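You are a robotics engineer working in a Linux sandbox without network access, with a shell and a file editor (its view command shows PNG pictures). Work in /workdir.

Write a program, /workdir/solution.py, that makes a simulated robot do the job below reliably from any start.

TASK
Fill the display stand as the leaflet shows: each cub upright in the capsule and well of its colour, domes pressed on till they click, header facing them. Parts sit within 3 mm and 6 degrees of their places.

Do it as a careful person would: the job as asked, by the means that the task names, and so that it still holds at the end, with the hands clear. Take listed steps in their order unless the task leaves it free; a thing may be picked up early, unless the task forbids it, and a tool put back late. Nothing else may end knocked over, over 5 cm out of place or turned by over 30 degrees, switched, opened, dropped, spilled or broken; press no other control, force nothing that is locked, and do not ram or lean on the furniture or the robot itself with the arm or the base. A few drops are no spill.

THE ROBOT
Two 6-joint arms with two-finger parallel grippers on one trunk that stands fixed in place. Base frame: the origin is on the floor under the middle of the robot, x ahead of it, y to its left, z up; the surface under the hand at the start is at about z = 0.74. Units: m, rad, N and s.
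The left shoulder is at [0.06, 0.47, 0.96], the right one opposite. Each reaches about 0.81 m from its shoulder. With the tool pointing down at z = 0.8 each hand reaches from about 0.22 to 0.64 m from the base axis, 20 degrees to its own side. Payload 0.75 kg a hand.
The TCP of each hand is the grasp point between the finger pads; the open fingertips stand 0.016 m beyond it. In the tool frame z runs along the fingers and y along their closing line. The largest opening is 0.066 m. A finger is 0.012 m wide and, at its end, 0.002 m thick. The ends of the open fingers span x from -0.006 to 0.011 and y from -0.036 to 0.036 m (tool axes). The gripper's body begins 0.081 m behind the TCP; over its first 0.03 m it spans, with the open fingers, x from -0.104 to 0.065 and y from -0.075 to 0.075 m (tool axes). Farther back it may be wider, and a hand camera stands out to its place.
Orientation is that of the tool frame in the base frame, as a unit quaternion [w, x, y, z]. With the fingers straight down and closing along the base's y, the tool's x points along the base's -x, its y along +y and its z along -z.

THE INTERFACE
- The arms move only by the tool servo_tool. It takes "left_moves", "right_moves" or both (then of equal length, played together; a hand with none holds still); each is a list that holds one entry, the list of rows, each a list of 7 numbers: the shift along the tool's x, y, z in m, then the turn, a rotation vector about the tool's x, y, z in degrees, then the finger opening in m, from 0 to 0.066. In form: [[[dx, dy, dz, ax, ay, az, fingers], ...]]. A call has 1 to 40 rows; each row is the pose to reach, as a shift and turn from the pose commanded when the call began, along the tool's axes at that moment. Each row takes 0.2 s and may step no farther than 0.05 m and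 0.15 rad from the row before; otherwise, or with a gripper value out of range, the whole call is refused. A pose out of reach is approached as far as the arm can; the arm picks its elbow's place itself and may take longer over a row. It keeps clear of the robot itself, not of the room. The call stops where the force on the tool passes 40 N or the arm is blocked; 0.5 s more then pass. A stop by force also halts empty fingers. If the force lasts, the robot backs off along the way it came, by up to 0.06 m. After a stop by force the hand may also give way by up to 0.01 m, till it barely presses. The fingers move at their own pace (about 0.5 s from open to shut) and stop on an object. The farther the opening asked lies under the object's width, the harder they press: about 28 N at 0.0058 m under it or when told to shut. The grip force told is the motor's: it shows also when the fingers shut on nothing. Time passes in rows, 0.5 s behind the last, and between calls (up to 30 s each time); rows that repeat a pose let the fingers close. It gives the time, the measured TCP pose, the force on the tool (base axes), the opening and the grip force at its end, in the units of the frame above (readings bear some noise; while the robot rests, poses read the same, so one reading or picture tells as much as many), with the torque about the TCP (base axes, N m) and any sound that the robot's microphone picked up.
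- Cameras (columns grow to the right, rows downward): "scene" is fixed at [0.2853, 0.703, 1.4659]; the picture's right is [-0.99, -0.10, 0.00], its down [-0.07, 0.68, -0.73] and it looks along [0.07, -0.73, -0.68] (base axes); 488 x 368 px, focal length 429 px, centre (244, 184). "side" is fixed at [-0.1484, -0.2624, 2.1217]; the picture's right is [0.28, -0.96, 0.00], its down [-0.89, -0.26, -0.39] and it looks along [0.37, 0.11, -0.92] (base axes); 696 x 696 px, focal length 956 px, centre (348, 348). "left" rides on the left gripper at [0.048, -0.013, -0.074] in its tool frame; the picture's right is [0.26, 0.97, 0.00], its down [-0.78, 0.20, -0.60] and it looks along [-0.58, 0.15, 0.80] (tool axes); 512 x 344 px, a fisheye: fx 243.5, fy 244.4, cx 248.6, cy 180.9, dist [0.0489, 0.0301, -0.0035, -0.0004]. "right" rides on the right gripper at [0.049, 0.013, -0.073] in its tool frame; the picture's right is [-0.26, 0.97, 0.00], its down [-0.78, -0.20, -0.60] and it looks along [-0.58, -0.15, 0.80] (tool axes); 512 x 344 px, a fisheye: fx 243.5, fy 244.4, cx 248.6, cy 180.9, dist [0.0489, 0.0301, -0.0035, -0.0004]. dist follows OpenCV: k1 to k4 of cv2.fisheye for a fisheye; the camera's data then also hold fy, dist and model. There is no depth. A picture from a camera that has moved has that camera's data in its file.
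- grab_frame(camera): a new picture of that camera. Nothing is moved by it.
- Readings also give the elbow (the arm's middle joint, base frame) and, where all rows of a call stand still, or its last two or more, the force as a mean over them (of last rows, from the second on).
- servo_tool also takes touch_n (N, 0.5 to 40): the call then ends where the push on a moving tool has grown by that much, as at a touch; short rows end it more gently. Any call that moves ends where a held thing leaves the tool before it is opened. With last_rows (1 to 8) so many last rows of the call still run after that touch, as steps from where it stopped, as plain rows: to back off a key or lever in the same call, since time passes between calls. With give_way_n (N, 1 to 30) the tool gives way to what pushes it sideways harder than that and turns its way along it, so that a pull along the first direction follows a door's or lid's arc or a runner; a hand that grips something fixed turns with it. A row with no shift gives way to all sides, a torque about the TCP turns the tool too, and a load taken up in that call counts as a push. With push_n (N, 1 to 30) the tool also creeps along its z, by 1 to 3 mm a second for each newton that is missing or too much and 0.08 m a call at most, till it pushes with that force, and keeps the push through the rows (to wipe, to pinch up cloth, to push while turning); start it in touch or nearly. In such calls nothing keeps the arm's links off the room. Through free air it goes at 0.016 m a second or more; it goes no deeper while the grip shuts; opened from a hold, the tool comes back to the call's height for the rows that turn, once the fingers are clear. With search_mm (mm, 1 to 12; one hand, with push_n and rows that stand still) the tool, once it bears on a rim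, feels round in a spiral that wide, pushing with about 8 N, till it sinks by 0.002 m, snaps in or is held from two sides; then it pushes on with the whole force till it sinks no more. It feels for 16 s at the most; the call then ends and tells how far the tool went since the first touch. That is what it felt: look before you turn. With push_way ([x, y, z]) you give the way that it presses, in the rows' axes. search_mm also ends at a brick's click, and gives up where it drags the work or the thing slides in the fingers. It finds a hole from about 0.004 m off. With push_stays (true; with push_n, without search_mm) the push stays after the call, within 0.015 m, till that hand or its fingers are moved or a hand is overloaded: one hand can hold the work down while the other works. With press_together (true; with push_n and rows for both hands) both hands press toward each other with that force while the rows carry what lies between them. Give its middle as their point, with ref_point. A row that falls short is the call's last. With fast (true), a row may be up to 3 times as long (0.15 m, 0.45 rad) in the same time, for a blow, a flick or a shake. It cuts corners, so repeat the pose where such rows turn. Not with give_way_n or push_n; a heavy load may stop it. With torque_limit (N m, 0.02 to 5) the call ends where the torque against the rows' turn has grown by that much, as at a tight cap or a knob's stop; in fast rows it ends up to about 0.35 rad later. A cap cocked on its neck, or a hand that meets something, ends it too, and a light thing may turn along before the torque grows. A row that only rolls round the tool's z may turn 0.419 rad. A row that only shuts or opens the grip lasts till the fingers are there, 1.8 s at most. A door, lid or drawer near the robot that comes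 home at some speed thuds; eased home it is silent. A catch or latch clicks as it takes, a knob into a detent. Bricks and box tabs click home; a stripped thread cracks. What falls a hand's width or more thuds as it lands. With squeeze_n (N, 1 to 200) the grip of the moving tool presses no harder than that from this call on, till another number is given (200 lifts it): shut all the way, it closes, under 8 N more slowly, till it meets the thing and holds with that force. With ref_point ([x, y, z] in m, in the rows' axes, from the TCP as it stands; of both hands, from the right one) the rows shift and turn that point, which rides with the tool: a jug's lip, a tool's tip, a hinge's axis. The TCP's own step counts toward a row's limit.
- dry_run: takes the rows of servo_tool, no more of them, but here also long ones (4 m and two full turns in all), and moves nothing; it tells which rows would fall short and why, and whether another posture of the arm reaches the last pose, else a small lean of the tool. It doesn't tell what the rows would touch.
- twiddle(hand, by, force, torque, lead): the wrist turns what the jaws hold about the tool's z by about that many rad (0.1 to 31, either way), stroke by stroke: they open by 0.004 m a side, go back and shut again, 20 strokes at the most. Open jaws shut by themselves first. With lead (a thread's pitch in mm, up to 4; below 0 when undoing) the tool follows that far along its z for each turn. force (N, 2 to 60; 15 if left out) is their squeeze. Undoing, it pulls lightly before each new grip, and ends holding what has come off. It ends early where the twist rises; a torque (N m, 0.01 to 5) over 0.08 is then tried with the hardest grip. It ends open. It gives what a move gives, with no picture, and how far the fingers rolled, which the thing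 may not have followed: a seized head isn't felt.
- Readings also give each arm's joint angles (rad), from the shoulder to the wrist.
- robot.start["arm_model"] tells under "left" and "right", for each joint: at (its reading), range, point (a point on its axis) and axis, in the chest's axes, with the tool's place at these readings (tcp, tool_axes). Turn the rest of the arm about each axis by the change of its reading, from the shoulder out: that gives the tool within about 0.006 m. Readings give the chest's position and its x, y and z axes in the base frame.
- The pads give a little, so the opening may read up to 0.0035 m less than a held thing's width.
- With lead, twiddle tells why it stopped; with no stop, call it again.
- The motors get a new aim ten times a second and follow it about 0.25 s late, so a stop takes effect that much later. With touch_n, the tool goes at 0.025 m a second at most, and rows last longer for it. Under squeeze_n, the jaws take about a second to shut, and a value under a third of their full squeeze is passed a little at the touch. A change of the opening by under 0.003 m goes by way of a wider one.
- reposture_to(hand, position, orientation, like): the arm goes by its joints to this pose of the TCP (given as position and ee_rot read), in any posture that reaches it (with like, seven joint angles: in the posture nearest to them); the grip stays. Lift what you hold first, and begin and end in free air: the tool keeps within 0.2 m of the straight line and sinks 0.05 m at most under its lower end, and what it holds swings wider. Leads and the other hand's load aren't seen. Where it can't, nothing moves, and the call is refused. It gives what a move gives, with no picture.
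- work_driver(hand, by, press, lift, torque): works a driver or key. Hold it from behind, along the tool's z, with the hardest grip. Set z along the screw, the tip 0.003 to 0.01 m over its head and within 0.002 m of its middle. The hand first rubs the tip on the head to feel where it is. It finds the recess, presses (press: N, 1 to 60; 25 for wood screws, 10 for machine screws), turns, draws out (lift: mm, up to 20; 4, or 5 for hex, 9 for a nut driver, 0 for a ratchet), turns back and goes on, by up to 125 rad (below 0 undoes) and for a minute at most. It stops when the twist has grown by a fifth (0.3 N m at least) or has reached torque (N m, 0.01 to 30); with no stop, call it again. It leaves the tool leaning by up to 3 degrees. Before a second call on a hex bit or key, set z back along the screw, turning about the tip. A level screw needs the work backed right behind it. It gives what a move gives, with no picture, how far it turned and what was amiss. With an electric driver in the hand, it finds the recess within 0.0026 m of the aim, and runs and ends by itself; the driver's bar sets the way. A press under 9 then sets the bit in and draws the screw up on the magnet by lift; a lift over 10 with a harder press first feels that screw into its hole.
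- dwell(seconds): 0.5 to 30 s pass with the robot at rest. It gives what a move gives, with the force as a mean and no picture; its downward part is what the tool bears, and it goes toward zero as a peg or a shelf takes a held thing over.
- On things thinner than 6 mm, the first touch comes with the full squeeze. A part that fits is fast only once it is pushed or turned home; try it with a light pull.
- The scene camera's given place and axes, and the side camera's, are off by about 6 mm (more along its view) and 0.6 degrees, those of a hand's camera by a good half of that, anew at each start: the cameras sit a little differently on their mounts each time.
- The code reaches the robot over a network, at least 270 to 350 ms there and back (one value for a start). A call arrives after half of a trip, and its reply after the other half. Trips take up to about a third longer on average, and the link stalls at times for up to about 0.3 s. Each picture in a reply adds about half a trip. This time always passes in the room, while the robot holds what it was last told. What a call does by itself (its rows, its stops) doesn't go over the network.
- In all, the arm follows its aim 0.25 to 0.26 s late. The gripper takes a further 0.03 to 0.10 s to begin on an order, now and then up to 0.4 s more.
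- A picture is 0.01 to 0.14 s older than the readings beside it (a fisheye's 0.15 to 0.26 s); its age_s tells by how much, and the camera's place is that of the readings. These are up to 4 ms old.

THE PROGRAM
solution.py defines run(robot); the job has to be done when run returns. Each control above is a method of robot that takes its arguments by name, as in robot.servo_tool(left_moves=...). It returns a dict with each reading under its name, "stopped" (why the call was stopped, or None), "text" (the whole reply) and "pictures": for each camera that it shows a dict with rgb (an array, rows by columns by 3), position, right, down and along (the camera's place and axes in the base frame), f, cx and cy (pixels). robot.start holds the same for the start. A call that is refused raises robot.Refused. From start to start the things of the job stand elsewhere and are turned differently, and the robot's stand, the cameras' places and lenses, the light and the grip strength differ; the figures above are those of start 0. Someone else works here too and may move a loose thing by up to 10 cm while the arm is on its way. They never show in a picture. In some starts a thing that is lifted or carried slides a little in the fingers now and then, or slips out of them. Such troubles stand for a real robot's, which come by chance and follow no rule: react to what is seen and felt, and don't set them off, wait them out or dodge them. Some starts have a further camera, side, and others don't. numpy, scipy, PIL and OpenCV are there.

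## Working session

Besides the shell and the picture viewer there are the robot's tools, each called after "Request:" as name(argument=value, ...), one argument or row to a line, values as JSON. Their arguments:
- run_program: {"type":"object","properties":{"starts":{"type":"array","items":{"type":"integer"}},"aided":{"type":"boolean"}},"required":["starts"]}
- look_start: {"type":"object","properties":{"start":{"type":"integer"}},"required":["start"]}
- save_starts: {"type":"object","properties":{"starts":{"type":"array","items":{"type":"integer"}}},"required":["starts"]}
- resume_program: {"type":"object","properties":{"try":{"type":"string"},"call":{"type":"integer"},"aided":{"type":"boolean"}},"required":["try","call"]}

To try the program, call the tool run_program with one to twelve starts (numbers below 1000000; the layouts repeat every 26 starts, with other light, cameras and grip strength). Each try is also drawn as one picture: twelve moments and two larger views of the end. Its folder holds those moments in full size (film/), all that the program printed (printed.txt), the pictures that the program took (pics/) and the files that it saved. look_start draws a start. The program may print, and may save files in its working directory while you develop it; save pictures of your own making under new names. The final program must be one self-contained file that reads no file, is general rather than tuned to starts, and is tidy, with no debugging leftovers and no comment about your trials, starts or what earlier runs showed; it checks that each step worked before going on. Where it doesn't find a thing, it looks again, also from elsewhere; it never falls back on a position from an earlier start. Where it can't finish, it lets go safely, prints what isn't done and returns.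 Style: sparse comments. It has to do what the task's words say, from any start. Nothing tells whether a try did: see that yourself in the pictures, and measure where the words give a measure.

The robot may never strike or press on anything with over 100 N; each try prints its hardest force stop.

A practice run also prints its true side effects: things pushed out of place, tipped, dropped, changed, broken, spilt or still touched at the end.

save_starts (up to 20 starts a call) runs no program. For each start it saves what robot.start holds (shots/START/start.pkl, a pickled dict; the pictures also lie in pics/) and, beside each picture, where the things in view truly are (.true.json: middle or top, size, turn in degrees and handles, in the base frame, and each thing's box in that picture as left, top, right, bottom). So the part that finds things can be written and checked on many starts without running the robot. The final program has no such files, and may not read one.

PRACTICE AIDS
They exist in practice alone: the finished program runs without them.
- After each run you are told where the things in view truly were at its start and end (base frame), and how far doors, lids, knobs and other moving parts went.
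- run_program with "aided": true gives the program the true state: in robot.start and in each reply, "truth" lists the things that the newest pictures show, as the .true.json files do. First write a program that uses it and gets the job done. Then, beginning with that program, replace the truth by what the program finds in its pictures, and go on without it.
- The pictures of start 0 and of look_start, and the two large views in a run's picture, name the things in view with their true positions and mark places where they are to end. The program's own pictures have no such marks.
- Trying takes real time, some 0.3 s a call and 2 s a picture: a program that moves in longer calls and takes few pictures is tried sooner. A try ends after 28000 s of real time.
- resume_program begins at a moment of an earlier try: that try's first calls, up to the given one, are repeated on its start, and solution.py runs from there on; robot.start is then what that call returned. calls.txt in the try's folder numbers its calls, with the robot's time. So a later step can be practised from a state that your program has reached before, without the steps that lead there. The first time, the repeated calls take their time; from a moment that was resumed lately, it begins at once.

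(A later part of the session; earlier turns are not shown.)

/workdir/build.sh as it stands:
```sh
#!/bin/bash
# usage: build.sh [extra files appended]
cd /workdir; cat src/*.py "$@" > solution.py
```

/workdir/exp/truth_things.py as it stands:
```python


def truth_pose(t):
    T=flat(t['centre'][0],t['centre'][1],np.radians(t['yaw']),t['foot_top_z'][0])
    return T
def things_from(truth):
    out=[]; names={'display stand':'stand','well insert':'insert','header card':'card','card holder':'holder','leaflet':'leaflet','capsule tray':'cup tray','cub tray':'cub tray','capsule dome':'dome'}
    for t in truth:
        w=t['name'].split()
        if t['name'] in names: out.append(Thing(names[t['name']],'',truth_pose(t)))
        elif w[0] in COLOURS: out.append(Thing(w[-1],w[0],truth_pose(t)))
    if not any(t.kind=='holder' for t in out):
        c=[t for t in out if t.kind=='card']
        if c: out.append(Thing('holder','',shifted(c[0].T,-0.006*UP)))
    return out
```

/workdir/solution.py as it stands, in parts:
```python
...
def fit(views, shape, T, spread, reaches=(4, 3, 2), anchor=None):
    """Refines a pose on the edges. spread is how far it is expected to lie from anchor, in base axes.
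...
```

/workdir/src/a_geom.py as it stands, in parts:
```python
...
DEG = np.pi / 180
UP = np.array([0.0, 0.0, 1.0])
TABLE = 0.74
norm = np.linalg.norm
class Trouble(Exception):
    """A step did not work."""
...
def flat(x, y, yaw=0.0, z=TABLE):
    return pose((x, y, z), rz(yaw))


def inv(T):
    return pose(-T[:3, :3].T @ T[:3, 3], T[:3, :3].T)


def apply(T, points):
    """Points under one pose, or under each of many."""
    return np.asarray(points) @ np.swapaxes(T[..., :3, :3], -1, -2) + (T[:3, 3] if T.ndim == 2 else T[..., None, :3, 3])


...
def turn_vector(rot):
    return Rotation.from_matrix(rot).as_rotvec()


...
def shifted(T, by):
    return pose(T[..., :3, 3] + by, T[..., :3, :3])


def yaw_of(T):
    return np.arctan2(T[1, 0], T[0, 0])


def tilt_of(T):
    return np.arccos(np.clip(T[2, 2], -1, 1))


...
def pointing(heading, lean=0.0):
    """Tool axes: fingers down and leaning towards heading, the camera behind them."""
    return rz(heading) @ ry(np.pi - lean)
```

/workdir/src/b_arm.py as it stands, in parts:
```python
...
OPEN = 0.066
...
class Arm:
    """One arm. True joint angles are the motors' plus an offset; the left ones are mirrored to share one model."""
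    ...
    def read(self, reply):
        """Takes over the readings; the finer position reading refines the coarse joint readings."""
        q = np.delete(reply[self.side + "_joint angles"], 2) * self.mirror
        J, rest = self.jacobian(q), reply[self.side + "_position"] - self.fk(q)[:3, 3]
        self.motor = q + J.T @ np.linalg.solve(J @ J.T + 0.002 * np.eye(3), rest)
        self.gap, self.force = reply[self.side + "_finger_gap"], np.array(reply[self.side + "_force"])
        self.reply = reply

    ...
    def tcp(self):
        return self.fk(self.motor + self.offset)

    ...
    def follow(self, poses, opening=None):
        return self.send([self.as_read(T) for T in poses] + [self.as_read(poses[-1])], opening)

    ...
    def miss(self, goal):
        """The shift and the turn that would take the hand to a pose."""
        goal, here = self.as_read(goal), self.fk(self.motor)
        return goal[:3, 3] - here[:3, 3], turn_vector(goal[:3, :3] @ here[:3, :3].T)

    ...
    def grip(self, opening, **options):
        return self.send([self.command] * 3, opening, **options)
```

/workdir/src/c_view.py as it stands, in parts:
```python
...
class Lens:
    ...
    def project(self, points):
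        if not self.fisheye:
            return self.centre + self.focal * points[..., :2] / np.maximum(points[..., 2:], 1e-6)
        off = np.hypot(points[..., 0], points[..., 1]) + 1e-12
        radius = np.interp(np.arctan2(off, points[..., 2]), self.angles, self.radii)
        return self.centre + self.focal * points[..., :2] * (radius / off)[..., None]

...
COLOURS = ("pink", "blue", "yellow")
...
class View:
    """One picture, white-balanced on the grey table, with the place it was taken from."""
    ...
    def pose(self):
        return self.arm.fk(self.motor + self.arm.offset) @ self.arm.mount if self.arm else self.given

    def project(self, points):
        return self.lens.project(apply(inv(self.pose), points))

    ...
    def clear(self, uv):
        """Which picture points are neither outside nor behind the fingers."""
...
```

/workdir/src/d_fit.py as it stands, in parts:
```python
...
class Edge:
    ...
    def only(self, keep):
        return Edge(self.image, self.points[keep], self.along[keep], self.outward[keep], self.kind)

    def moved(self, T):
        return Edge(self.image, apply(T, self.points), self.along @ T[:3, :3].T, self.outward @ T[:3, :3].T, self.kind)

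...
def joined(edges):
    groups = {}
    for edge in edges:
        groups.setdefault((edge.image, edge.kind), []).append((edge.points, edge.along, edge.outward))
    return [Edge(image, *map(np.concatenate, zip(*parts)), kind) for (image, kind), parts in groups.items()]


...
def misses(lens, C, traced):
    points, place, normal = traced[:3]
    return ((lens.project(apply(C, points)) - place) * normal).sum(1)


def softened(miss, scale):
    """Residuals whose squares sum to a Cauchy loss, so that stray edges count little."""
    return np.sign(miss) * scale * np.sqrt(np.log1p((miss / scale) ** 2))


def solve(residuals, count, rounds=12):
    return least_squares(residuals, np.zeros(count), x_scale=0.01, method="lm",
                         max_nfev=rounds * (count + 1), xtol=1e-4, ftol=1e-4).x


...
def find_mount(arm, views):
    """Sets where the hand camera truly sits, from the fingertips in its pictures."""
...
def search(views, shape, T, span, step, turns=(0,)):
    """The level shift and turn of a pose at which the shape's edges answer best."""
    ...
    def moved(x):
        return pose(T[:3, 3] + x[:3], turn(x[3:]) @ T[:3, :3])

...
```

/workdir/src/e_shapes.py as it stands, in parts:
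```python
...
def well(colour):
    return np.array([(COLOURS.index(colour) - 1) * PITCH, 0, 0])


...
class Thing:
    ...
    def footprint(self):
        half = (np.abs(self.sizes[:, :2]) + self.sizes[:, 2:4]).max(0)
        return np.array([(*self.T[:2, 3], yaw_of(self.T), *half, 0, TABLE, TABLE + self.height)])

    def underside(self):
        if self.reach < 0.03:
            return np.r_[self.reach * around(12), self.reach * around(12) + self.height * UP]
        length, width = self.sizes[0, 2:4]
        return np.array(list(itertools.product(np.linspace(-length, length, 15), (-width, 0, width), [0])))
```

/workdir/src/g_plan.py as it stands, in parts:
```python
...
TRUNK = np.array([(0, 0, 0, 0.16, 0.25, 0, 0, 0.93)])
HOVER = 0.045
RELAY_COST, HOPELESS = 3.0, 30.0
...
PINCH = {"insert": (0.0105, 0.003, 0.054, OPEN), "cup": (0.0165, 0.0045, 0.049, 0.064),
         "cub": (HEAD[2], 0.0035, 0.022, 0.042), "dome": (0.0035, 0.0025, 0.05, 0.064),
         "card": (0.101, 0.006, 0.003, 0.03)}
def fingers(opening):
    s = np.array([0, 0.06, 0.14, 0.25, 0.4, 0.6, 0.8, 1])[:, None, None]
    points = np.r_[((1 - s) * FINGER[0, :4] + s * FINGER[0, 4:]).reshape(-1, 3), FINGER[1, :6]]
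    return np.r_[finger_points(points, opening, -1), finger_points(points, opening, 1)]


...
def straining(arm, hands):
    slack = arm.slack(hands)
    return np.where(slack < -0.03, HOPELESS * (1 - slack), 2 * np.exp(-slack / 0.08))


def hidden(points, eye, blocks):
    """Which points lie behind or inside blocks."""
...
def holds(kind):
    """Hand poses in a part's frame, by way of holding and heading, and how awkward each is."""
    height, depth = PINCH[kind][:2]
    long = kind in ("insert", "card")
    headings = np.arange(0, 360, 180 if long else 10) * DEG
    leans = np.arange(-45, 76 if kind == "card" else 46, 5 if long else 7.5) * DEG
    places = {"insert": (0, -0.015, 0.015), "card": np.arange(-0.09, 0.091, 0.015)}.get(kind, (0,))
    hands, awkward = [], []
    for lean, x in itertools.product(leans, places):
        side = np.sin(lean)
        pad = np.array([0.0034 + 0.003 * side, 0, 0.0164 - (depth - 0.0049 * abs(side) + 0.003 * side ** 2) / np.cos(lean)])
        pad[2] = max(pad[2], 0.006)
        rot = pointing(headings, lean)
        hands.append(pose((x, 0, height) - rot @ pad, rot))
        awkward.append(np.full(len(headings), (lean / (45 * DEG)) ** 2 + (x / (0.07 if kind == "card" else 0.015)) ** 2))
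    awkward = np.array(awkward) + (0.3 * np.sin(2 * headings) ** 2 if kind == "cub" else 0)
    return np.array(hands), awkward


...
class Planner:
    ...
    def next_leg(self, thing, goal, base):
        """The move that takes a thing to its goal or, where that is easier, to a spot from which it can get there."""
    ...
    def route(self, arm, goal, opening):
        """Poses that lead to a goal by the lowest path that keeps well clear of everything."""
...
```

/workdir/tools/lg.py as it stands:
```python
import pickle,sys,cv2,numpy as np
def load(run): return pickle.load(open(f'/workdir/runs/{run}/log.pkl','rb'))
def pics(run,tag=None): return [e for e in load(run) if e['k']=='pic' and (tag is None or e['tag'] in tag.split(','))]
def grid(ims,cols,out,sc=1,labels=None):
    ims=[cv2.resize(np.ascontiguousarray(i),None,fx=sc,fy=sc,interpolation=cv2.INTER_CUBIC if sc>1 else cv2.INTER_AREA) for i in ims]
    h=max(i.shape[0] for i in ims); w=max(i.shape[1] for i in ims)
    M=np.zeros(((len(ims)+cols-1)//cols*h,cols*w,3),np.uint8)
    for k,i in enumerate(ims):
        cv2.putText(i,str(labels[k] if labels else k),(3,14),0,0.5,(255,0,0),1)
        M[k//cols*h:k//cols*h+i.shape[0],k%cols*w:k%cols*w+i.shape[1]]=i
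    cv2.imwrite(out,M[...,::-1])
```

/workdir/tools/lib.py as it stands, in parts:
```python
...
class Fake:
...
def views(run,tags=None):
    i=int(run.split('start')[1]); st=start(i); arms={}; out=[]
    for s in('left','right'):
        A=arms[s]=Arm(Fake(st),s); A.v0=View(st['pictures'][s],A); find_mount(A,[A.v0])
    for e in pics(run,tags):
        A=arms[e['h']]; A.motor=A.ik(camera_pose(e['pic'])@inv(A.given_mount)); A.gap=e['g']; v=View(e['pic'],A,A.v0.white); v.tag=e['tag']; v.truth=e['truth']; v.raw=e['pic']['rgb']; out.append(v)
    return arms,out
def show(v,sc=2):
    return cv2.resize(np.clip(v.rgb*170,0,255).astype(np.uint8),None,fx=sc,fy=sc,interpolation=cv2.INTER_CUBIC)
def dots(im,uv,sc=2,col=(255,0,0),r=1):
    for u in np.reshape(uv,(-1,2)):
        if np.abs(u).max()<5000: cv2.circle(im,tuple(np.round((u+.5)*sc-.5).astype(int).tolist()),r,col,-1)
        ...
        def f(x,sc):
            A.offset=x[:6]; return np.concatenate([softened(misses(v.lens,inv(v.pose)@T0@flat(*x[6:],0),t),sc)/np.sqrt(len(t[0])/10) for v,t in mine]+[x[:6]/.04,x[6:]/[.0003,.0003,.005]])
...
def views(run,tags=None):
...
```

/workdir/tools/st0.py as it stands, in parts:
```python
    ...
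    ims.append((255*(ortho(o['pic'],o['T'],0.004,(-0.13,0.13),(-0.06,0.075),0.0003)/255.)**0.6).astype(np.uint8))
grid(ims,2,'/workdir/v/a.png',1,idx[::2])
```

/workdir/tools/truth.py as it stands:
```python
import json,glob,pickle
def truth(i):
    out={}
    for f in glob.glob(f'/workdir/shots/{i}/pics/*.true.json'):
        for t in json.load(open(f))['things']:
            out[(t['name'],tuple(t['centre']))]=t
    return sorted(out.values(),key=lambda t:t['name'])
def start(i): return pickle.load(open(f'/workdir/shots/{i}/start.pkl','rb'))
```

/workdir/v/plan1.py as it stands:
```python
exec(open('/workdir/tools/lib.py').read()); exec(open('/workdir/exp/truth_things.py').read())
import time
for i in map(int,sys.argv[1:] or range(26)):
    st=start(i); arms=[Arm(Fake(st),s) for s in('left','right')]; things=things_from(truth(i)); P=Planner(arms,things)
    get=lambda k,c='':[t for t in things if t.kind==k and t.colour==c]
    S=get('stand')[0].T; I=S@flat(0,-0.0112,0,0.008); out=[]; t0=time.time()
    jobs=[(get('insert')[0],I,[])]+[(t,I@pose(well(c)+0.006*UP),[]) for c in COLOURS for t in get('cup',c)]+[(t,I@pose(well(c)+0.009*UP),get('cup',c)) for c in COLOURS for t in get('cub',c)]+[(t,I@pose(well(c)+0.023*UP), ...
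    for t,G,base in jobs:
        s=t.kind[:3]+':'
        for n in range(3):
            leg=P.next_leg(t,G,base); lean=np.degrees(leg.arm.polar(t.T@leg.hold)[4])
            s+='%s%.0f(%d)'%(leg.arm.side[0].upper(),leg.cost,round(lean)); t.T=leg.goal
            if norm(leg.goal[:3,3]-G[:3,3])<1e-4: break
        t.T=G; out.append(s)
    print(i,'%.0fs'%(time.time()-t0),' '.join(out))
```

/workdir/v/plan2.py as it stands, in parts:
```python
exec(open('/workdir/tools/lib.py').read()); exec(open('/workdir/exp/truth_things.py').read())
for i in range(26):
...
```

```bash
cd /workdir; export OMP_NUM_THREADS=1
python - <<'EOF'
s=open('src/g_plan.py').read()
s=s.replace("np.where(slack < -0.03, HOPELESS * (1 - slack)","np.where(slack < -0.09, HOPELESS * (1 - slack)")
s=s.replace('''leans = np.arange(-45, 76 if kind == "card" else 46, 5 if long else 7.5) * DEG''','''leans = np.arange(-45, 76 if kind == "card" else 61, 5 if long else 7.5) * DEG''')
open('src/g_plan.py','w').write(s)
EOF
cat > src/f_find.py <<'EOF'


# ---------------------------------------------------------------- finding things

def in_view(view, thing):
    """The share of a thing that lies in a picture, clear of the fingers."""
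    return view.clear(view.project(apply(thing.T, thing.underside()))).mean()


def calibrate(arms, views, landmarks):
    """Sets the joint offsets so that the landmarks lie still on the table in all pictures."""
    def residuals(x, scale):
        for arm, offset in zip(arms, x[:12].reshape(2, 6)):
            arm.offset = offset
        for thing, T, move in zip(landmarks, first, x[12:].reshape(-1, 3)):
            thing.T = T @ flat(*move, 0)
        return np.concatenate([softened(misses(view.lens, inv(view.pose) @ thing.T, t), scale) / np.sqrt(len(t[0]) / 10)
                               for view, thing, t in sightings] + [x[:12] / 0.03, x[12:]])

    for span, reaches in ((0.036, (7, 5, 3, 2)), (0.009, (3, 2))):
        sightings, first = [], [thing.T for thing in landmarks]
        for view, thing in itertools.product(views, landmarks):
            if in_view(view, thing) > 0.5:
                T = search([view], thing.edges, thing.T, span, 0.003, np.array([-2, 0, 2]) * span)
                _, share, (traced,) = fit([view], thing.edges, T, (0.05, 0.05, 0.02, 0.1, 0.1, 0.2), reaches)
                if share > 0.55 and len(traced[0]) > 80:
                    sightings.append((view, thing, traced))
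        x = np.r_[arms[0].offset, arms[1].offset, np.zeros(3 * len(landmarks))]
        for scale in (30, 1):
            x = x + solve(lambda d: residuals(x + d, scale), len(x), 30)
        residuals(x, 1)
    return sightings
EOF
cat > src/h_job.py <<'EOF'


# ---------------------------------------------------------------- the job

# Hand poses for looking over the table, mirrored for the right arm: x, y, z, heading and lean in degrees.
SURVEY = [(0.26, 0.50, 1.03, 0, 0), (0.40, 0.48, 1.05, 10, 5), (0.54, 0.40, 1.07, -20, 20), (0.46, 0.30, 1.04, -95, 10),
          (0.44, 0.10, 1.07, -15, 20), (0.36, 0.12, 1.04, -130, 0), (0.24, 0.08, 1.0, 0, 0), (0.28, 0.22, 1.0, -60, 20),
          (0.30, 0.10, 1.02, 45, 0)]
RESTING = (0.01, 0.01, 0.002, 0.012, 0.012, 0.15)
IN_HAND = (0.003, 0.003, 0.003, 0.04, 0.04, 0.06)
# Heights of the seats over the insert's underside.
SEAT = {"cup": 0.006, "cub": 0.009, "dome": 0.023}


class Job:
    def __init__(self, robot):
        self.robot, self.views = robot, []
        self.arms = [Arm(robot, side) for side in ("left", "right")]
        self.stand, self.insert, self.card = Thing("stand"), Thing("insert"), Thing("card")
        self.cups, self.cubs = ([Thing(kind, colour) for colour in COLOURS] for kind in ("cup", "cub"))
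        self.domes = [Thing("dome") for _ in COLOURS]
        self.things = [self.stand, self.insert, self.card, *self.cups, *self.cubs, *self.domes,
                       *map(Thing, ("holder", "leaflet", "cup tray", "cub tray"))]
        self.planner, self.stand.mounted = Planner(self.arms, self.things), True
        for arm in self.arms:
            view = View(robot.start["pictures"][arm.side], arm)
            find_mount(arm, [view])
            arm.white = view.white

    def look(self, arm):
        view = View(self.robot.grab_frame(camera=arm.side)["pictures"][arm.side], arm, arm.white)
        if arm.held:
            arm.held.T = arm.tcp @ arm.held.in_hand
        return view

    def travel(self, arm, goal, opening=None):
        if not arm.follow(self.planner.route(arm, goal, opening or 0), opening):
            raise Trouble(f"the {arm.side} arm was stopped on its way")

    def park(self, arm):
        goal = pose((0.26, 0.5 * arm.sign, 1.03), pointing(0.0))
        if norm(arm.tcp[:3, 3] - goal[:3, 3]) > 0.06:
            self.travel(arm, goal)

    def survey(self):
        for arm in self.arms:
            self.park(arm)
        for arm in self.arms:
            for x, y, z, heading, lean in SURVEY:
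                self.travel(arm, pose((x, y * arm.sign, z), pointing(heading * arm.sign * DEG, lean * DEG)))
                self.views.append(self.look(arm))
            self.park(arm)

    def measure(self, things, views, spread, span=0.0, turns=(0,), anchor=None):
        """Fits things, as one body, to the pictures. Returns the first one's pose and the share of edges that fit."""
        T = things[0].T
        solid = [thing for thing in self.things if thing.T is not None and thing.kind != "dome"]
        blocks = [np.concatenate([other.blocks() for other in solid if other is not thing] + [TRUNK]) for thing in things]

        def shape(eye):
            edges = []
            for thing, others in zip(things, blocks):
                relative = inv(T) @ thing.T
                for edge in thing.edges(apply(inv(relative), eye)):
                    edges.append(edge.only(~hidden(apply(thing.T, edge.points), apply(T, eye), others)).moved(relative))
            return joined(edges)

        found = search(views, shape, T, span, max(0.0015, span / 12), turns) if span else T
        if anchor is not None:
            anchor = flat(*found[:2, 3], yaw_of(found), anchor)
        return fit(views, shape, found, spread, (5, 3, 2), T if anchor is None else anchor)[:2]

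    def floor(self, point):
        """The height of the table or tray under a point."""
        for tray in self.things:
            if tray.kind.endswith("tray") and tray.T is not None:
                if (np.abs(apply(inv(tray.T), point)[:2]) < tray.footprint()[0, 3:5]).all():
                    return TABLE + 0.004
        return TABLE

    def see_loose(self, thing, view):
        turns = [0] if thing.kind in ROUND else np.arange(-2, 3) * (8 if thing.kind == "cub" else 2) * DEG
        T, share = self.measure([thing], [view], RESTING, 0.018, turns, self.floor(thing.T[:3, 3]))
        thing.T = T
        return share

    def see_display(self, view):
        members = [thing for thing in self.things if thing.mounted]
        T, share = self.measure([thing for thing in members if thing.kind in ("stand", "insert", "cup")], [view],
                                RESTING, 0.012, np.array([-1.5, 0, 1.5]) * DEG, TABLE)
        change = T @ inv(self.stand.T)
        for thing in members:
            thing.T = change @ thing.T
        return share

    def see_held(self, arm, view):
        thing = arm.held
        thing.T, share = self.measure([thing], [view], IN_HAND, 0.004)
        thing.in_hand = inv(arm.tcp) @ thing.T
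        return share

    def pick(self, thing, leg):
        arm, (_, _, width, opening) = leg.arm, PINCH[thing.kind]
        for other in self.arms:
            if other is not arm:
                self.park(other)
        self.travel(arm, shifted(thing.T @ leg.hold, HOVER * UP), opening)
        self.see_loose(thing, self.look(arm))
        arm.steer(shifted(thing.T @ leg.hold, 0.012 * UP), turning=True)
        self.see_loose(thing, self.look(arm))
        arm.steer(thing.T @ leg.hold)
        arm.grip(0)
        thing.in_hand, arm.held = inv(arm.tcp) @ thing.T, thing
        self.look(arm)
        arm.steer(shifted(arm.tcp, HOVER * UP))

    def put(self, leg, mounting):
        arm, thing = leg.arm, leg.arm.held
        place = inv(self.stand.T) @ leg.goal

        def hand(height):
            return shifted((self.stand.T @ place if mounting else leg.goal) @ inv(thing.in_hand), height * UP)

        def check():
            view = self.look(arm)
            self.see_held(arm, view)
            if mounting:
                self.see_display(view)

        self.see_held(arm, self.look(arm))
        self.travel(arm, hand(HOVER))
        check()
        arm.steer(hand(0.012), turning=True)
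        check()
        arm.steer(hand(0))
        check()
        arm.grip(min(arm.gap + 0.008, OPEN))
        arm.held, thing.mounted = None, mounting
        self.look(arm)
        arm.steer(shifted(arm.tcp, HOVER * UP))
        self.look(arm)

    def bring(self, thing, goal, base=()):
        for _ in range(4):
            leg = self.planner.next_leg(thing, goal(), base)
            mounting = norm(leg.goal[:3, 3] - goal()[:3, 3]) < 1e-6
            self.pick(thing, leg)
            self.put(leg, mounting)
            if mounting:
                return

    def seat(self, kind, colour):
        return self.insert.T @ pose(well(colour) + SEAT[kind] * UP)

    def assemble(self):
        self.bring(self.insert, lambda: self.stand.T @ pose((0, -0.0112, 0.008)))
        self.insert.T = self.stand.T @ pose((0, -0.0112, 0.008))
        for cup in self.cups:
            self.bring(cup, lambda: self.seat("cup", cup.colour))
        for cup, cub in zip(self.cups, self.cubs):
            self.bring(cub, lambda: self.seat("cub", cub.colour), [cup])
        for cup, cub, dome in zip(self.cups, self.cubs, self.domes):
            self.bring(dome, lambda: self.seat("dome", cup.colour), [cup, cub])
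EOF
cat > exp/hooks.py <<'EOF'


import pickle,time,traceback,sys
LOG=[]
class Spy:
    def __init__(s,robot): s.robot=robot; s.start=robot.start; s.n=0; s.truth=robot.start.get('truth'); s.t=0
    def __getattr__(s,name):
        def call(**k):
            o=getattr(s.robot,name)(**k); s.n+=1; s.t=o.get('time',s.t)
            if o.get('truth'): s.truth=o['truth']
            who=[f.name for f in traceback.extract_stack()[:-1] if f.name not in('send','nudge','<lambda>','look','run','<module>')][-3:]
            if name=='grab_frame': s.pic=o
            else:
                extra=[l for l in o['text'].split('\n') if not l.startswith(('time','left_','right_','chest'))]
                LOG.append(dict(k='call',n=s.n,name=name,who=who,opt={a:b for a,b in k.items() if 'moves' not in a},o={a:b for a,b in o.items() if a not in('pictures','truth')}))
            return o
        return call
def _state(job): return [(t.kind,t.colour,None if t.T is None else t.T.copy(),t.mounted) for t in job.things]
_look=Job.look
def look(self,arm):
    v=_look(self,arm); o=self.robot.pic
    LOG.append(dict(k='pic',n=self.robot.n,h=arm.side,cam=arm.side,q=arm.motor,off=arm.offset.copy(),tag=[f.name for f in traceback.extract_stack()[:-1] if f.name not in('<lambda>',)][-1],pic=o['pictures'][arm.side],g=arm.gap,truth=o.get('truth'),state=_state(self),held=self.things.index(arm.held) if arm.held else None,force=arm.force))
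    v.n=self.robot.n
    return v
Job.look=look
_measure=Job.measure
def measure(self,things,views,*a,**k):
    T0=things[0].T.copy(); r=_measure(self,things,views,*a,**k)
    LOG.append(dict(k='fit',n=getattr(views[-1],'n',0),who=traceback.extract_stack()[-2].name,what=str(things[0]),i=self.things.index(things[0]),T0=T0,T=r[0],share=r[1],rest=r[2:]))
    return r
Job.measure=measure
_steer=Arm.steer
def steer(self,goal,*a,**k):
    r=_steer(self,goal,*a,**k); d,w=self.miss(goal)
    LOG.append(dict(k='steer',n=self.robot.n,h=self.side,d=d,w=w,ok=r,gap=self.gap,force=self.force,who=traceback.extract_stack()[-2].name))
    return r
Arm.steer=steer
def note(*a): LOG.append(dict(k='note',text=' '.join(map(str,a))))
_print=print
def print(*a): note(*a); _print(*a)
def logged(main,robot):
    LOG.append(dict(k='start',start=robot.start)); t0=time.process_time(); spy=Spy(robot)
    try: main(spy)
    except Exception: print(traceback.format_exc()[-900:])
    finally:
        _print('calls',spy.n,'cpu %.0f'%(time.process_time()-t0),'t',spy.t); pickle.dump(LOG,open('log.pkl','wb'))
EOF
cat > exp/e9.py <<'EOF'
def seed(job):
    known=things_from(job.robot.seen)
    for t in job.things:
        m=[k for k in known if (k.kind,k.colour)==(t.kind,t.colour)]
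        if m: t.T=m[0].T; known.remove(m[0])
def main(robot):
    job=Job(robot); job.survey()
    seen={}
    for e in LOG:
        for t in (e.get('truth') or (e['start']['truth'] if e['k']=='start' else [])): seen[t['name'],tuple(np.round(t['centre'],2))]=t
    robot.seen=list(seen.values()); seed(job)
    T0=job.stand.T.copy()
    S=calibrate(job.arms,job.views,[job.stand,job.insert])
    note(len(S),[np.degrees(a.offset).round(1) for a in job.arms],(job.stand.T-T0)[:2,3].round(4))
    job.assemble()
def run(robot): logged(main,robot)
EOF
./build.sh exp/truth_things.py exp/hooks.py exp/e9.py; python -c "import solution"
```

```text
(no output)
```

Request:
run_program(
  starts=[18],
  aided=true,
)

```text
start 18: the program ran to its end; ended at 491 s after 242 calls; force stops 0; side effects: none; picture: runs/015_start18/film.png
truly, at the start (base frame, m): display stand middle [0.403, -0.051, 0.759], turned -86.0 degrees; well insert middle [0.247, -0.054, 0.747], turned -91.0 degrees; header card middle [0.532, 0.204, 0.801], turned -79.0 degrees; pink capsule cup middle [0.375, -0.408, 0.755], turned -67.0 degrees; pink cub middle [0.475, 0.336, 0.758], turned 41.0 degrees; blue capsule cup middle [0.3, -0.21, 0.751], turned -110.0 degrees; blue cub middle [0.225, 0.114, 0.758], turned -88.0 degrees; yellow capsule cup middle [0.452, -0.309, 0.755], turned -144.0 degrees; yellow cub middle [0.338, 0.218, 0.762], turned 93.0 degrees; capsule dome middle [0.423, -0.487, 0.755], turned -171.0 degrees; capsule dome middle [0.217, -0.263, 0.755], turned -85.0 degrees; capsule dome middle [0.518, -0.182, 0.755], turned -50.0 degrees; cub tray middle [0.371, 0.221, 0.748], turned -94.0 degrees; capsule tray middle [0.39, -0.35, 0.748], turned -90.0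 degrees; card holder middle [0.53, 0.204, 0.752], turned -79.0 degrees; leaflet middle [0.685, -0.127, 0.873], turned -91.0 degrees
truly, at the end (base frame, m): display stand middle [0.403, -0.051, 0.759], turned -86.0 degrees; well insert middle [0.293, 0.018, 0.747], turned -93.0 degrees; header card middle [0.532, 0.204, 0.801], turned -79.0 degrees; pink capsule cup middle [0.383, 0.018, 0.759], turned 94.0 degrees; pink cub middle [0.382, 0.018, 0.77], turned -89.0 degrees; blue capsule cup middle [0.393, -0.045, 0.759], turned 27.0 degrees; blue cub middle [0.393, -0.045, 0.77], turned -88.0 degrees; yellow capsule cup middle [0.392, -0.126, 0.759], turned 102.0 degrees; yellow cub middle [0.388, -0.13, 0.77], turned -86.0 degrees; capsule dome middle [0.405, 0.044, 0.772], turned 136.0 degrees; capsule dome middle [0.393, -0.045, 0.782], turned 179.0 degrees; capsule dome middle [0.391, -0.126, 0.782], turned 68.0 degrees; capsule tray middle [0.39, -0.35, 0.748], turned -90.0 degrees; leaflet middle [0.685, -0.127, 0.873], turned -91.0 degrees; road wheel middle [0.355, 0.599, 0.751], turned -90.0 degrees; drive gear middle [0.422, 0.595, 0.757], turned 30.0 degrees
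calls 242 cpu 37 t 489.9
```

View /workdir/runs/015_start18/film.png

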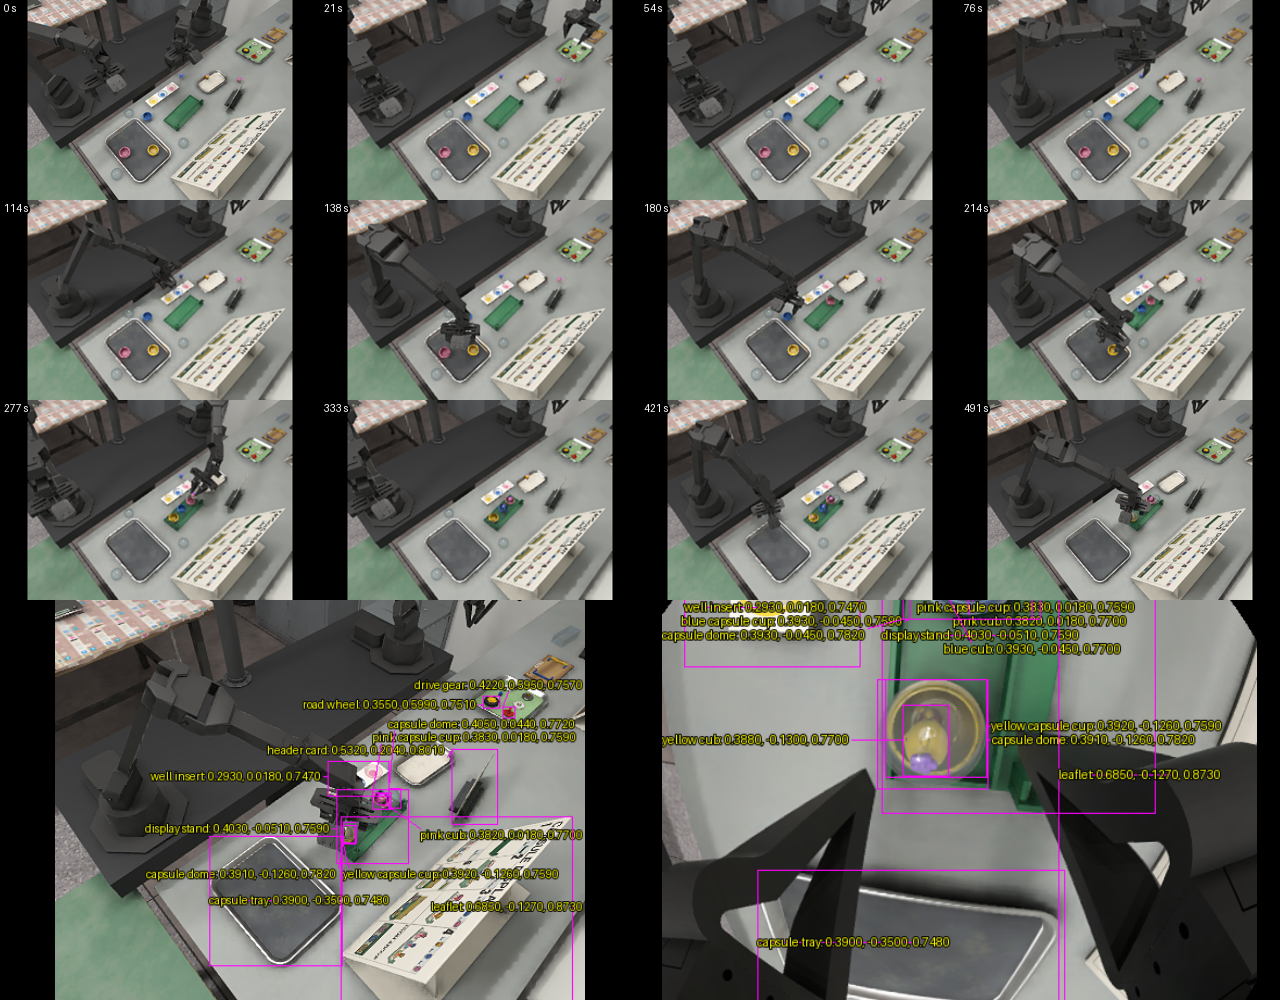

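```bash
cd /workdir; export OMP_NUM_THREADS=1; cat > tools/rep.py <<'EOF'
# rep.py RUN [from] [to]: the log as text
exec(open('/workdir/tools/lib.py').read())
run=[r.split('/')[-1] for r in glob.glob('/workdir/runs/'+sys.argv[1]+'*')][0]; lo=int(sys.argv[2]) if len(sys.argv)>2 else 0; hi=int(sys.argv[3]) if len(sys.argv)>3 else 1e9
f=lambda v,s=1000:' '.join('%.1f'%(x*s) for x in v); n=0
for e in load(run):
    n=e.get('n',n)
    if not lo<=n<=hi: continue
    if e['k']=='note': print('#',e['text'])
    if e['k']=='fit': print(n,e['who'],e['what'],'q%.2f'%e['share'],'at',f(e['T'][:3,3]),'d',f((e['T']-e['T0'])[:3,3]),'rot',f(turn_vector(e['T'][:3,:3]@e['T0'][:3,:3].T),1/DEG),'tilt %.1f'%(tilt_of(e['T'])/DEG),*e.get('rest',()))
    if e['k']=='steer': print(n,'  steer',e['who'],e['h'][0],'miss',f(e['d']),'|',f(e['w'],1/DEG),'gap %.1f'%(e['gap']*1000),'F',f(e['force'],1),'' if e['ok'] else 'STOP')
    if e['k']=='call':
        o=e['o']; ex={k:v for k,v in o.items() if not k.startswith(('left_','right_','chest','time','text')) and v}
        if ex: print(n,e['who'],ex)
EOF
cat > tools/ims.py <<'EOF'
# ims.py RUN from to [scale] [cols]: pictures with fitted models drawn
exec(open('/workdir/tools/lib.py').read())
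run=[r.split('/')[-1] for r in glob.glob('/workdir/runs/'+sys.argv[1]+'*')][0]; L=load(run)
want=set()
for a in sys.argv[2].split(','):
    a=a.split('-'); want|=set(range(int(a[0]),int(a[-1])+1))
sc=float(sys.argv[3]) if len(sys.argv)>3 else 1; cols=int(sys.argv[4]) if len(sys.argv)>4 else 3; plain=len(sys.argv)>5
arms,V=views(run); P=[e for e in L if e['k']=='pic']; ims=[]; lab=[]
for e,v in zip(P,V):
    if e['n'] not in want: continue
    v.arm.offset=e['off']; im=show(v,sc)
    for g in L:
        if g['k']=='fit' and g['n']==e['n'] and not plain:
            t=Thing(*e['state'][g['i']][:2],g['T'])
            for ed in t.edges(apply(inv(t.T),v.pose[:3,3])): dots(im,v.project(apply(t.T,ed.points)),sc,r=1 if sc>1.2 else 0)
    ims.append(im); lab.append('%d %s'%(e['n'],e['tag']))
grid(ims,cols,'/workdir/v/a.png',1,lab)
EOF
python tools/rep.py 015 0 130
```

```text
1 ['park', 'travel', 'follow'] {"left joints allow a turn about the tool's z of": [2.793, -3.142]}
2 ['park', 'travel', 'follow'] {"right joints allow a turn about the tool's z of": [3.142, -2.793]}
3 ['survey', 'travel', 'follow'] {"left joints allow a turn about the tool's z of": [2.793, -3.142]}
5 ['survey', 'travel', 'follow'] {"left joints allow a turn about the tool's z of": [3.142, -2.793]}
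7 ['survey', 'travel', 'follow'] {"left joints allow a turn about the tool's z of": [2.793, -3.316]}
9 ['survey', 'travel', 'follow'] {"left joints allow a turn about the tool's z of": [1.571, -4.363]}
11 ['survey', 'travel', 'follow'] {"left joints allow a turn about the tool's z of": [3.491, -2.443]}
13 ['survey', 'travel', 'follow'] {"left joints allow a turn about the tool's z of": [1.571, -4.363]}
15 ['survey', 'travel', 'follow'] {"left joints allow a turn about the tool's z of": [4.189, -1.92]}
17 ['survey', 'travel', 'follow'] {"left joints allow a turn about the tool's z of": [2.618, -3.316]}
19 ['survey', 'travel', 'follow'] {"left joints allow a turn about the tool's z of": [4.712, -1.222]}
21 ['park', 'travel', 'follow'] {"left joints allow a turn about the tool's z of": [2.793, -3.142]}
22 ['survey', 'travel', 'follow'] {"right joints allow a turn about the tool's z of": [3.142, -2.793]}
24 ['survey', 'travel', 'follow'] {"right joints allow a turn about the tool's z of": [2.793, -3.142]}
26 ['survey', 'travel', 'follow'] {"right joints allow a turn about the tool's z of": [3.316, -2.793]}
28 ['survey', 'travel', 'follow'] {"right joints allow a turn about the tool's z of": [4.363, -1.571]}
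30 ['survey', 'travel', 'follow'] {"right joints allow a turn about the tool's z of": [2.443, -3.491]}
32 ['survey', 'travel', 'follow'] {"right joints allow a turn about the tool's z of": [4.363, -1.571]}
34 ['survey', 'travel', 'follow'] {"right joints allow a turn about the tool's z of": [1.92, -4.189]}
36 ['survey', 'travel', 'follow'] {"right joints allow a turn about the tool's z of": [3.316, -2.618]}
38 ['survey', 'travel', 'follow'] {"right joints allow a turn about the tool's z of": [1.222, -4.712]}
40 ['park', 'travel', 'follow'] {"right joints allow a turn about the tool's z of": [3.142, -2.793]}
# 16 [array([ 0.8, -0.3,  0.2, -0.6, -0.9,  1.9]), array([ 1. ,  0.1, -0.1, -2.2, -3.4,  1.5])] [0.0081 0.0023]
41 ['pick', 'travel', 'follow'] {"right joints allow a turn about the tool's z of": [3.491, -2.443]}
42 see_loose insert q0.14 at 237.1 -35.3 738.0 d -17.2 18.2 -2.0 rot -0.2 -0.0 -1.4 tilt 0.2
43 ['pick', 'steer', 'steer'] {'right hand out of reach, approached as far as the arm can': "row 6 (row 6: the arm would meet the robot's body; short by 0.004 m and 0.0 rad)", "right joints allow a turn about the tool's z of": [0.0, 0.0]}
43   steer pick r miss -4.6 4.2 -1.4 | 0.3 0.2 0.1 gap 65.9 F -2.8 -10.4 3.7 
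44 see_loose insert q0.15 at 239.6 -15.7 738.1 d 2.4 19.5 0.1 rot 0.6 -0.0 -0.3 tilt 0.4
45 ['pick', 'steer', 'steer'] {'right hand out of reach, approached as far as the arm can': "row 2 (row 2: the arm would meet the robot's body; short by 0.006 m and 0.0 rad)", "right joints allow a turn about the tool's z of": [0.0, 0.0]}
45   steer pick r miss -2.2 17.5 -9.4 | 0.6 0.3 -0.0 gap 65.6 F -2.4 -10.9 2.9 
46 ['bring', 'pick', 'grip'] {"right joints allow a turn about the tool's z of": [3.491, -2.618]}
48 ['pick', 'steer', 'steer'] {"right joints allow a turn about the tool's z of": [3.316, -2.618]}
48   steer pick r miss 0.8 -0.2 0.1 | 1.1 -0.8 -0.1 gap 0.0 F -0.1 -0.2 -5.6 
49 see_held insert q0.07 at 241.4 -16.3 781.0 d 2.9 0.0 -1.4 rot 0.8 0.6 1.8 tilt 1.3
50 ['put', 'travel', 'follow'] {"right joints allow a turn about the tool's z of": [3.84, -2.094]}
51 see_held insert q0.12 at 401.7 -69.3 803.4 d 3.1 0.3 -0.1 rot -0.0 0.4 0.0 tilt 1.8
51 see_display stand q0.98 at 409.1 -50.4 739.4 d -2.0 -1.7 -0.6 rot 0.1 -0.3 0.1 tilt 0.3
52 ['put', 'steer', 'steer'] {"right joints allow a turn about the tool's z of": [3.84, -2.269]}
52   steer put r miss -0.3 -1.1 1.2 | 0.8 -0.0 -0.3 gap 0.0 F -3.6 -5.4 2.2 
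53 see_held insert q0.08 at 398.0 -50.6 757.9 d -0.1 -0.0 -0.0 rot 0.0 -0.0 -0.0 tilt 0.7
53 see_display stand q1.00 at 409.2 -50.4 739.8 d 0.2 0.0 0.4 rot 0.4 -0.3 -0.1 tilt 0.8
54 ['put', 'steer', 'steer'] {"right joints allow a turn about the tool's z of": [3.84, -2.269]}
54   steer put r miss 2.7 2.6 1.5 | 0.6 0.1 -0.1 gap 0.0 F 1.8 1.8 3.2 
55 see_held insert q0.26 at 400.1 -53.9 746.0 d 4.8 0.4 0.1 rot 0.2 0.8 -0.5 tilt 0.1
55 see_display stand q1.00 at 409.7 -50.8 739.9 d 0.5 -0.5 0.2 rot -0.2 0.6 -0.1 tilt 0.4
56 ['bring', 'put', 'grip'] {"right joints allow a turn about the tool's z of": [3.84, -2.269]}
58 ['put', 'steer', 'steer'] {"right joints allow a turn about the tool's z of": [3.84, -2.269]}
58   steer put r miss -1.3 -1.4 -0.1 | 1.5 -1.2 0.1 gap 7.9 F -0.2 -1.2 -6.0 
60 ['pick', 'travel', 'follow'] {"right joints allow a turn about the tool's z of": [1.571, -4.363]}
61 ['pick', 'travel', 'follow'] {"right joints allow a turn about the tool's z of": [1.047, -5.061]}
62 see_loose pink cup q0.52 at 385.6 -407.3 742.2 d 10.6 0.7 -1.8 rot 0.4 -0.1 -10.1 tilt 0.4
63 ['pick', 'steer', 'steer'] {"right joints allow a turn about the tool's z of": [0.698, -5.236]}
63   steer pick r miss 4.7 1.1 2.5 | -0.0 -0.6 0.4 gap 64.1 F -6.7 -2.9 3.5 
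64 see_loose pink cup q0.65 at 385.0 -408.6 741.6 d -0.6 -1.3 -0.5 rot -0.2 0.3 0.5 tilt 0.2
65 ['pick', 'steer', 'steer'] {"right joints allow a turn about the tool's z of": [0.698, -5.236]}
65   steer pick r miss -0.4 0.6 0.2 | -0.5 -0.3 0.8 gap 64.1 F -7.3 -1.7 3.4 
66 ['bring', 'pick', 'grip'] {"right joints allow a turn about the tool's z of": [0.698, -5.236]}
68 ['pick', 'steer', 'steer'] {"right joints allow a turn about the tool's z of": [0.698, -5.236]}
68   steer pick r miss 0.3 -2.6 -0.9 | 0.7 -0.7 0.6 gap 47.0 F -1.2 -1.4 -5.7 
69 see_held pink cup q0.86 at 385.8 -407.9 787.2 d 1.5 -1.6 -0.1 rot -2.4 -0.1 -1.5 tilt 3.0
70 ['put', 'travel', 'follow'] {"right joints allow a turn about the tool's z of": [2.967, -3.142]}
71 ['put', 'travel', 'follow'] {"right joints allow a turn about the tool's z of": [3.316, -2.793]}
72 see_held pink cup q0.84 at 397.4 -3.9 808.0 d -0.5 1.5 0.0 rot 1.7 0.1 -1.3 tilt 1.1
72 see_display stand q0.47 at 409.3 -43.7 740.8 d -0.4 7.1 0.8 rot -0.0 1.9 0.1 tilt 1.9
73 ['put', 'steer', 'steer'] {"right joints allow a turn about the tool's z of": [3.316, -2.793]}
73   steer put r miss 1.6 3.2 0.8 | -0.1 0.1 0.5 gap 47.0 F -9.7 -14.5 1.2 
74 see_held pink cup q0.89 at 391.3 19.5 767.3 d -0.0 -0.4 0.3 rot -0.3 -1.2 -0.4 tilt 0.6
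74 see_display stand q0.64 at 410.2 -49.5 738.6 d 0.9 -5.8 -2.2 rot 0.2 -2.4 -0.1 tilt 0.8
75 ['put', 'steer', 'steer'] {"right joints allow a turn about the tool's z of": [3.316, -2.793]}
75   steer put r miss -3.0 -1.0 -0.9 | 0.3 -1.2 0.7 gap 47.0 F -5.3 -7.5 2.2 
76 see_held pink cup q0.91 at 396.1 18.0 754.1 d 0.4 -0.0 0.4 rot -0.1 -0.1 0.0 tilt 0.6
76 see_display stand q0.60 at 409.8 -49.6 738.7 d -0.3 -0.2 0.1 rot -0.0 -0.3 -0.1 tilt 1.0
77 ['bring', 'put', 'grip'] {"right joints allow a turn about the tool's z of": [3.316, -2.793]}
79 ['put', 'steer', 'steer'] {"right joints allow a turn about the tool's z of": [3.316, -2.793]}
79   steer put r miss 0.1 0.2 5.3 | 1.1 -0.9 -0.2 gap 55.3 F 0.9 1.2 -5.4 
81 ['pick', 'travel', 'follow'] {"right joints allow a turn about the tool's z of": [0.873, -5.061]}
82 ['pick', 'travel', 'follow'] {"right joints allow a turn about the tool's z of": [0.698, -5.236]}
83 see_loose blue cup q1.00 at 308.8 -212.5 740.2 d 8.8 -2.5 0.2 rot -0.2 -0.2 -1.8 tilt 0.3
84 ['pick', 'steer', 'steer'] {"right joints allow a turn about the tool's z of": [0.698, -5.411]}
84   steer pick r miss 2.8 1.8 3.3 | 0.2 -0.2 0.4 gap 64.2 F -4.4 -6.5 3.2 
85 see_loose blue cup q0.98 at 308.4 -212.3 740.6 d -0.4 0.2 0.3 rot 0.4 -0.4 5.4 tilt 0.7
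86 ['pick', 'steer', 'steer'] {"right joints allow a turn about the tool's z of": [0.698, -5.411]}
86   steer pick r miss -0.2 1.0 1.5 | 0.7 -0.6 6.0 gap 64.2 F -6.3 -4.9 3.3 
87 ['bring', 'pick', 'grip'] {"right joints allow a turn about the tool's z of": [0.698, -5.411]}
89 ['pick', 'steer', 'steer'] {"right joints allow a turn about the tool's z of": [0.698, -5.411]}
89   steer pick r miss 0.8 -2.2 -1.5 | 0.7 -0.4 0.5 gap 45.8 F 0.5 -0.8 -5.6 
90 see_held blue cup q0.64 at 307.5 -212.0 782.4 d -0.0 -1.6 -4.4 rot -2.0 -0.3 0.6 tilt 2.4
91 ['put', 'travel', 'follow'] {"right joints allow a turn about the tool's z of": [2.967, -2.967]}
92 see_held blue cup q0.91 at 399.8 -69.1 809.4 d -1.3 -0.1 2.0 rot -1.9 1.4 -0.4 tilt 2.0
92 see_display stand q0.52 at 410.6 -49.7 739.4 d 0.7 -0.0 0.7 rot 0.4 1.0 0.4 tilt 1.0
93 ['put', 'steer', 'steer'] {"right joints allow a turn about the tool's z of": [2.967, -2.967]}
93   steer put r miss 0.6 0.6 0.4 | 0.9 -0.6 0.0 gap 45.8 F -7.3 -9.5 3.1 
94 see_held blue cup q0.85 at 398.1 -52.0 765.8 d -0.6 -0.1 0.9 rot 0.1 0.6 0.1 tilt 1.2
94 see_display stand q0.52 at 410.6 -50.3 738.4 d 0.1 -0.6 -1.0 rot -0.2 -1.7 -0.1 tilt 1.8
95 ['put', 'steer', 'steer'] {"right joints allow a turn about the tool's z of": [2.967, -2.967]}
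95   steer put r miss 1.0 1.0 0.8 | -0.2 -2.3 -0.6 gap 45.8 F 1.6 1.6 3.9 
96 see_held blue cup q0.89 at 397.3 -53.7 750.8 d -0.1 -0.7 0.1 rot -0.7 -0.9 -0.2 tilt 0.3
96 see_display stand q0.47 at 411.0 -50.2 737.0 d 0.4 0.1 -1.4 rot -0.0 -1.1 -0.2 tilt 2.7
97 ['bring', 'put', 'grip'] {"right joints allow a turn about the tool's z of": [2.967, -2.967]}
99 ['put', 'steer', 'steer'] {"right joints allow a turn about the tool's z of": [2.967, -2.967]}
99   steer put r miss 0.2 -0.8 1.2 | 1.6 -1.6 0.0 gap 53.9 F -1.5 -0.2 -6.0 
101 ['pick', 'travel', 'follow'] {"right joints allow a turn about the tool's z of": [4.189, -1.745]}
102 see_loose yellow cup q1.00 at 460.8 -308.9 747.5 d 8.8 0.1 3.5 rot 0.1 -0.3 -1.5 tilt 0.3
103 ['pick', 'steer', 'steer'] {"right joints allow a turn about the tool's z of": [4.189, -1.92]}
103   steer pick r miss 3.4 0.1 0.5 | -0.4 0.9 -0.1 gap 64.0 F 2.2 0.0 3.5 
104 see_loose yellow cup q1.00 at 460.6 -308.9 745.7 d -0.1 0.1 -1.8 rot -0.2 0.5 1.1 tilt 0.2
105 ['pick', 'steer', 'steer'] {"right joints allow a turn about the tool's z of": [4.189, -1.92]}
105   steer pick r miss 0.3 -1.3 -0.2 | -0.2 0.7 1.0 gap 64.0 F -8.5 -3.4 3.3 
106 ['bring', 'pick', 'grip'] {"right joints allow a turn about the tool's z of": [4.189, -1.92]}
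108 ['pick', 'steer', 'steer'] {"right joints allow a turn about the tool's z of": [4.189, -1.92]}
108   steer pick r miss 0.2 -0.1 2.8 | 1.0 -0.9 0.7 gap 47.2 F 0.1 -0.5 -5.7 
109 see_held yellow cup q0.77 at 460.9 -308.6 785.1 d 1.0 0.6 -2.8 rot -1.4 -1.9 -0.3 tilt 2.5
110 ['put', 'travel', 'follow'] {"right joints allow a turn about the tool's z of": [1.745, -4.189]}
111 see_held yellow cup q0.77 at 403.7 -149.4 807.9 d -0.5 -0.6 -1.3 rot -0.6 1.0 -0.8 tilt 2.9
111 see_display stand q0.46 at 413.9 -48.8 734.9 d 2.9 1.4 -2.1 rot -0.5 3.9 0.1 tilt 1.3
112 ['put', 'steer', 'steer'] {"right joints allow a turn about the tool's z of": [1.745, -4.189]}
112   steer put r miss 2.9 4.4 4.3 | 0.5 -0.2 0.1 gap 46.1 F -8.4 -7.8 2.5 
113 see_held yellow cup q0.81 at 404.4 -122.7 756.3 d -1.5 -0.4 -0.1 rot -0.8 3.5 -0.8 tilt 5.1
113 see_display stand q0.61 at 413.7 -54.9 736.0 d -0.2 -6.1 1.1 rot 0.1 -0.4 -0.2 tilt 1.0
114 ['put', 'steer', 'steer'] {"right joints allow a turn about the tool's z of": [1.745, -4.189]}
114   steer put r miss -0.7 -0.9 -0.8 | 1.0 -4.0 -0.3 gap 46.1 F -6.9 -5.1 3.3 
115 see_held yellow cup q0.85 at 406.8 -124.8 749.9 d -0.1 -0.7 0.2 rot -2.3 0.9 -0.1 tilt 6.6
115 see_display stand q0.58 at 413.5 -53.7 736.6 d -0.2 1.2 0.6 rot -0.1 -0.1 -0.0 tilt 0.9
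116 ['bring', 'put', 'grip'] {"right joints allow a turn about the tool's z of": [1.745, -4.189]}
118 ['put', 'steer', 'steer'] {"right joints allow a turn about the tool's z of": [1.745, -4.189]}
118   steer put r miss 0.2 0.4 2.1 | 0.9 -1.1 -0.4 gap 54.2 F -0.7 0.8 -5.9 
120 ['park', 'travel', 'follow'] {"right joints allow a turn about the tool's z of": [3.316, -2.793]}
121 ['pick', 'travel', 'follow'] {"left joints allow a turn about the tool's z of": [1.571, -4.363]}
122 ['pick', 'travel', 'follow'] {"left joints allow a turn about the tool's z of": [1.571, -4.363]}
123 see_loose pink cub q0.98 at 478.6 341.3 741.7 d 3.6 5.3 1.7 rot -0.4 -0.3 0.7 tilt 0.5
124 ['pick', 'steer', 'steer'] {"left joints allow a turn about the tool's z of": [1.745, -4.189]}
124   steer pick l miss 0.1 -0.2 0.4 | 0.0 0.2 -0.1 gap 41.9 F -5.7 2.4 3.0 
125 see_loose pink cub q1.00 at 478.8 341.4 740.1 d 0.3 0.1 -1.7 rot 0.3 -0.1 -0.3 tilt 0.4
126 ['pick', 'steer', 'steer'] {"left joints allow a turn about the tool's z of": [1.745, -4.189]}
126   steer pick l miss -0.2 0.2 -0.1 | 0.5 0.3 -0.5 gap 41.9 F -2.6 0.6 4.2 
127 ['bring', 'pick', 'grip'] {"left joints allow a turn about the tool's z of": [1.745, -4.189]}
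129 ['pick', 'steer', 'steer'] {"left joints allow a turn about the tool's z of": [1.571, -4.363]}
129   steer pick l miss 7.1 -4.0 3.2 | -0.2 -0.5 -0.1 gap 19.8 F 6.8 -5.0 -6.5 
130 see_held pink cub q0.85 at 472.8 345.9 781.0 d 1.5 0.5 -0.8 rot 0.5 -0.5 0.1 tilt 0.7
```

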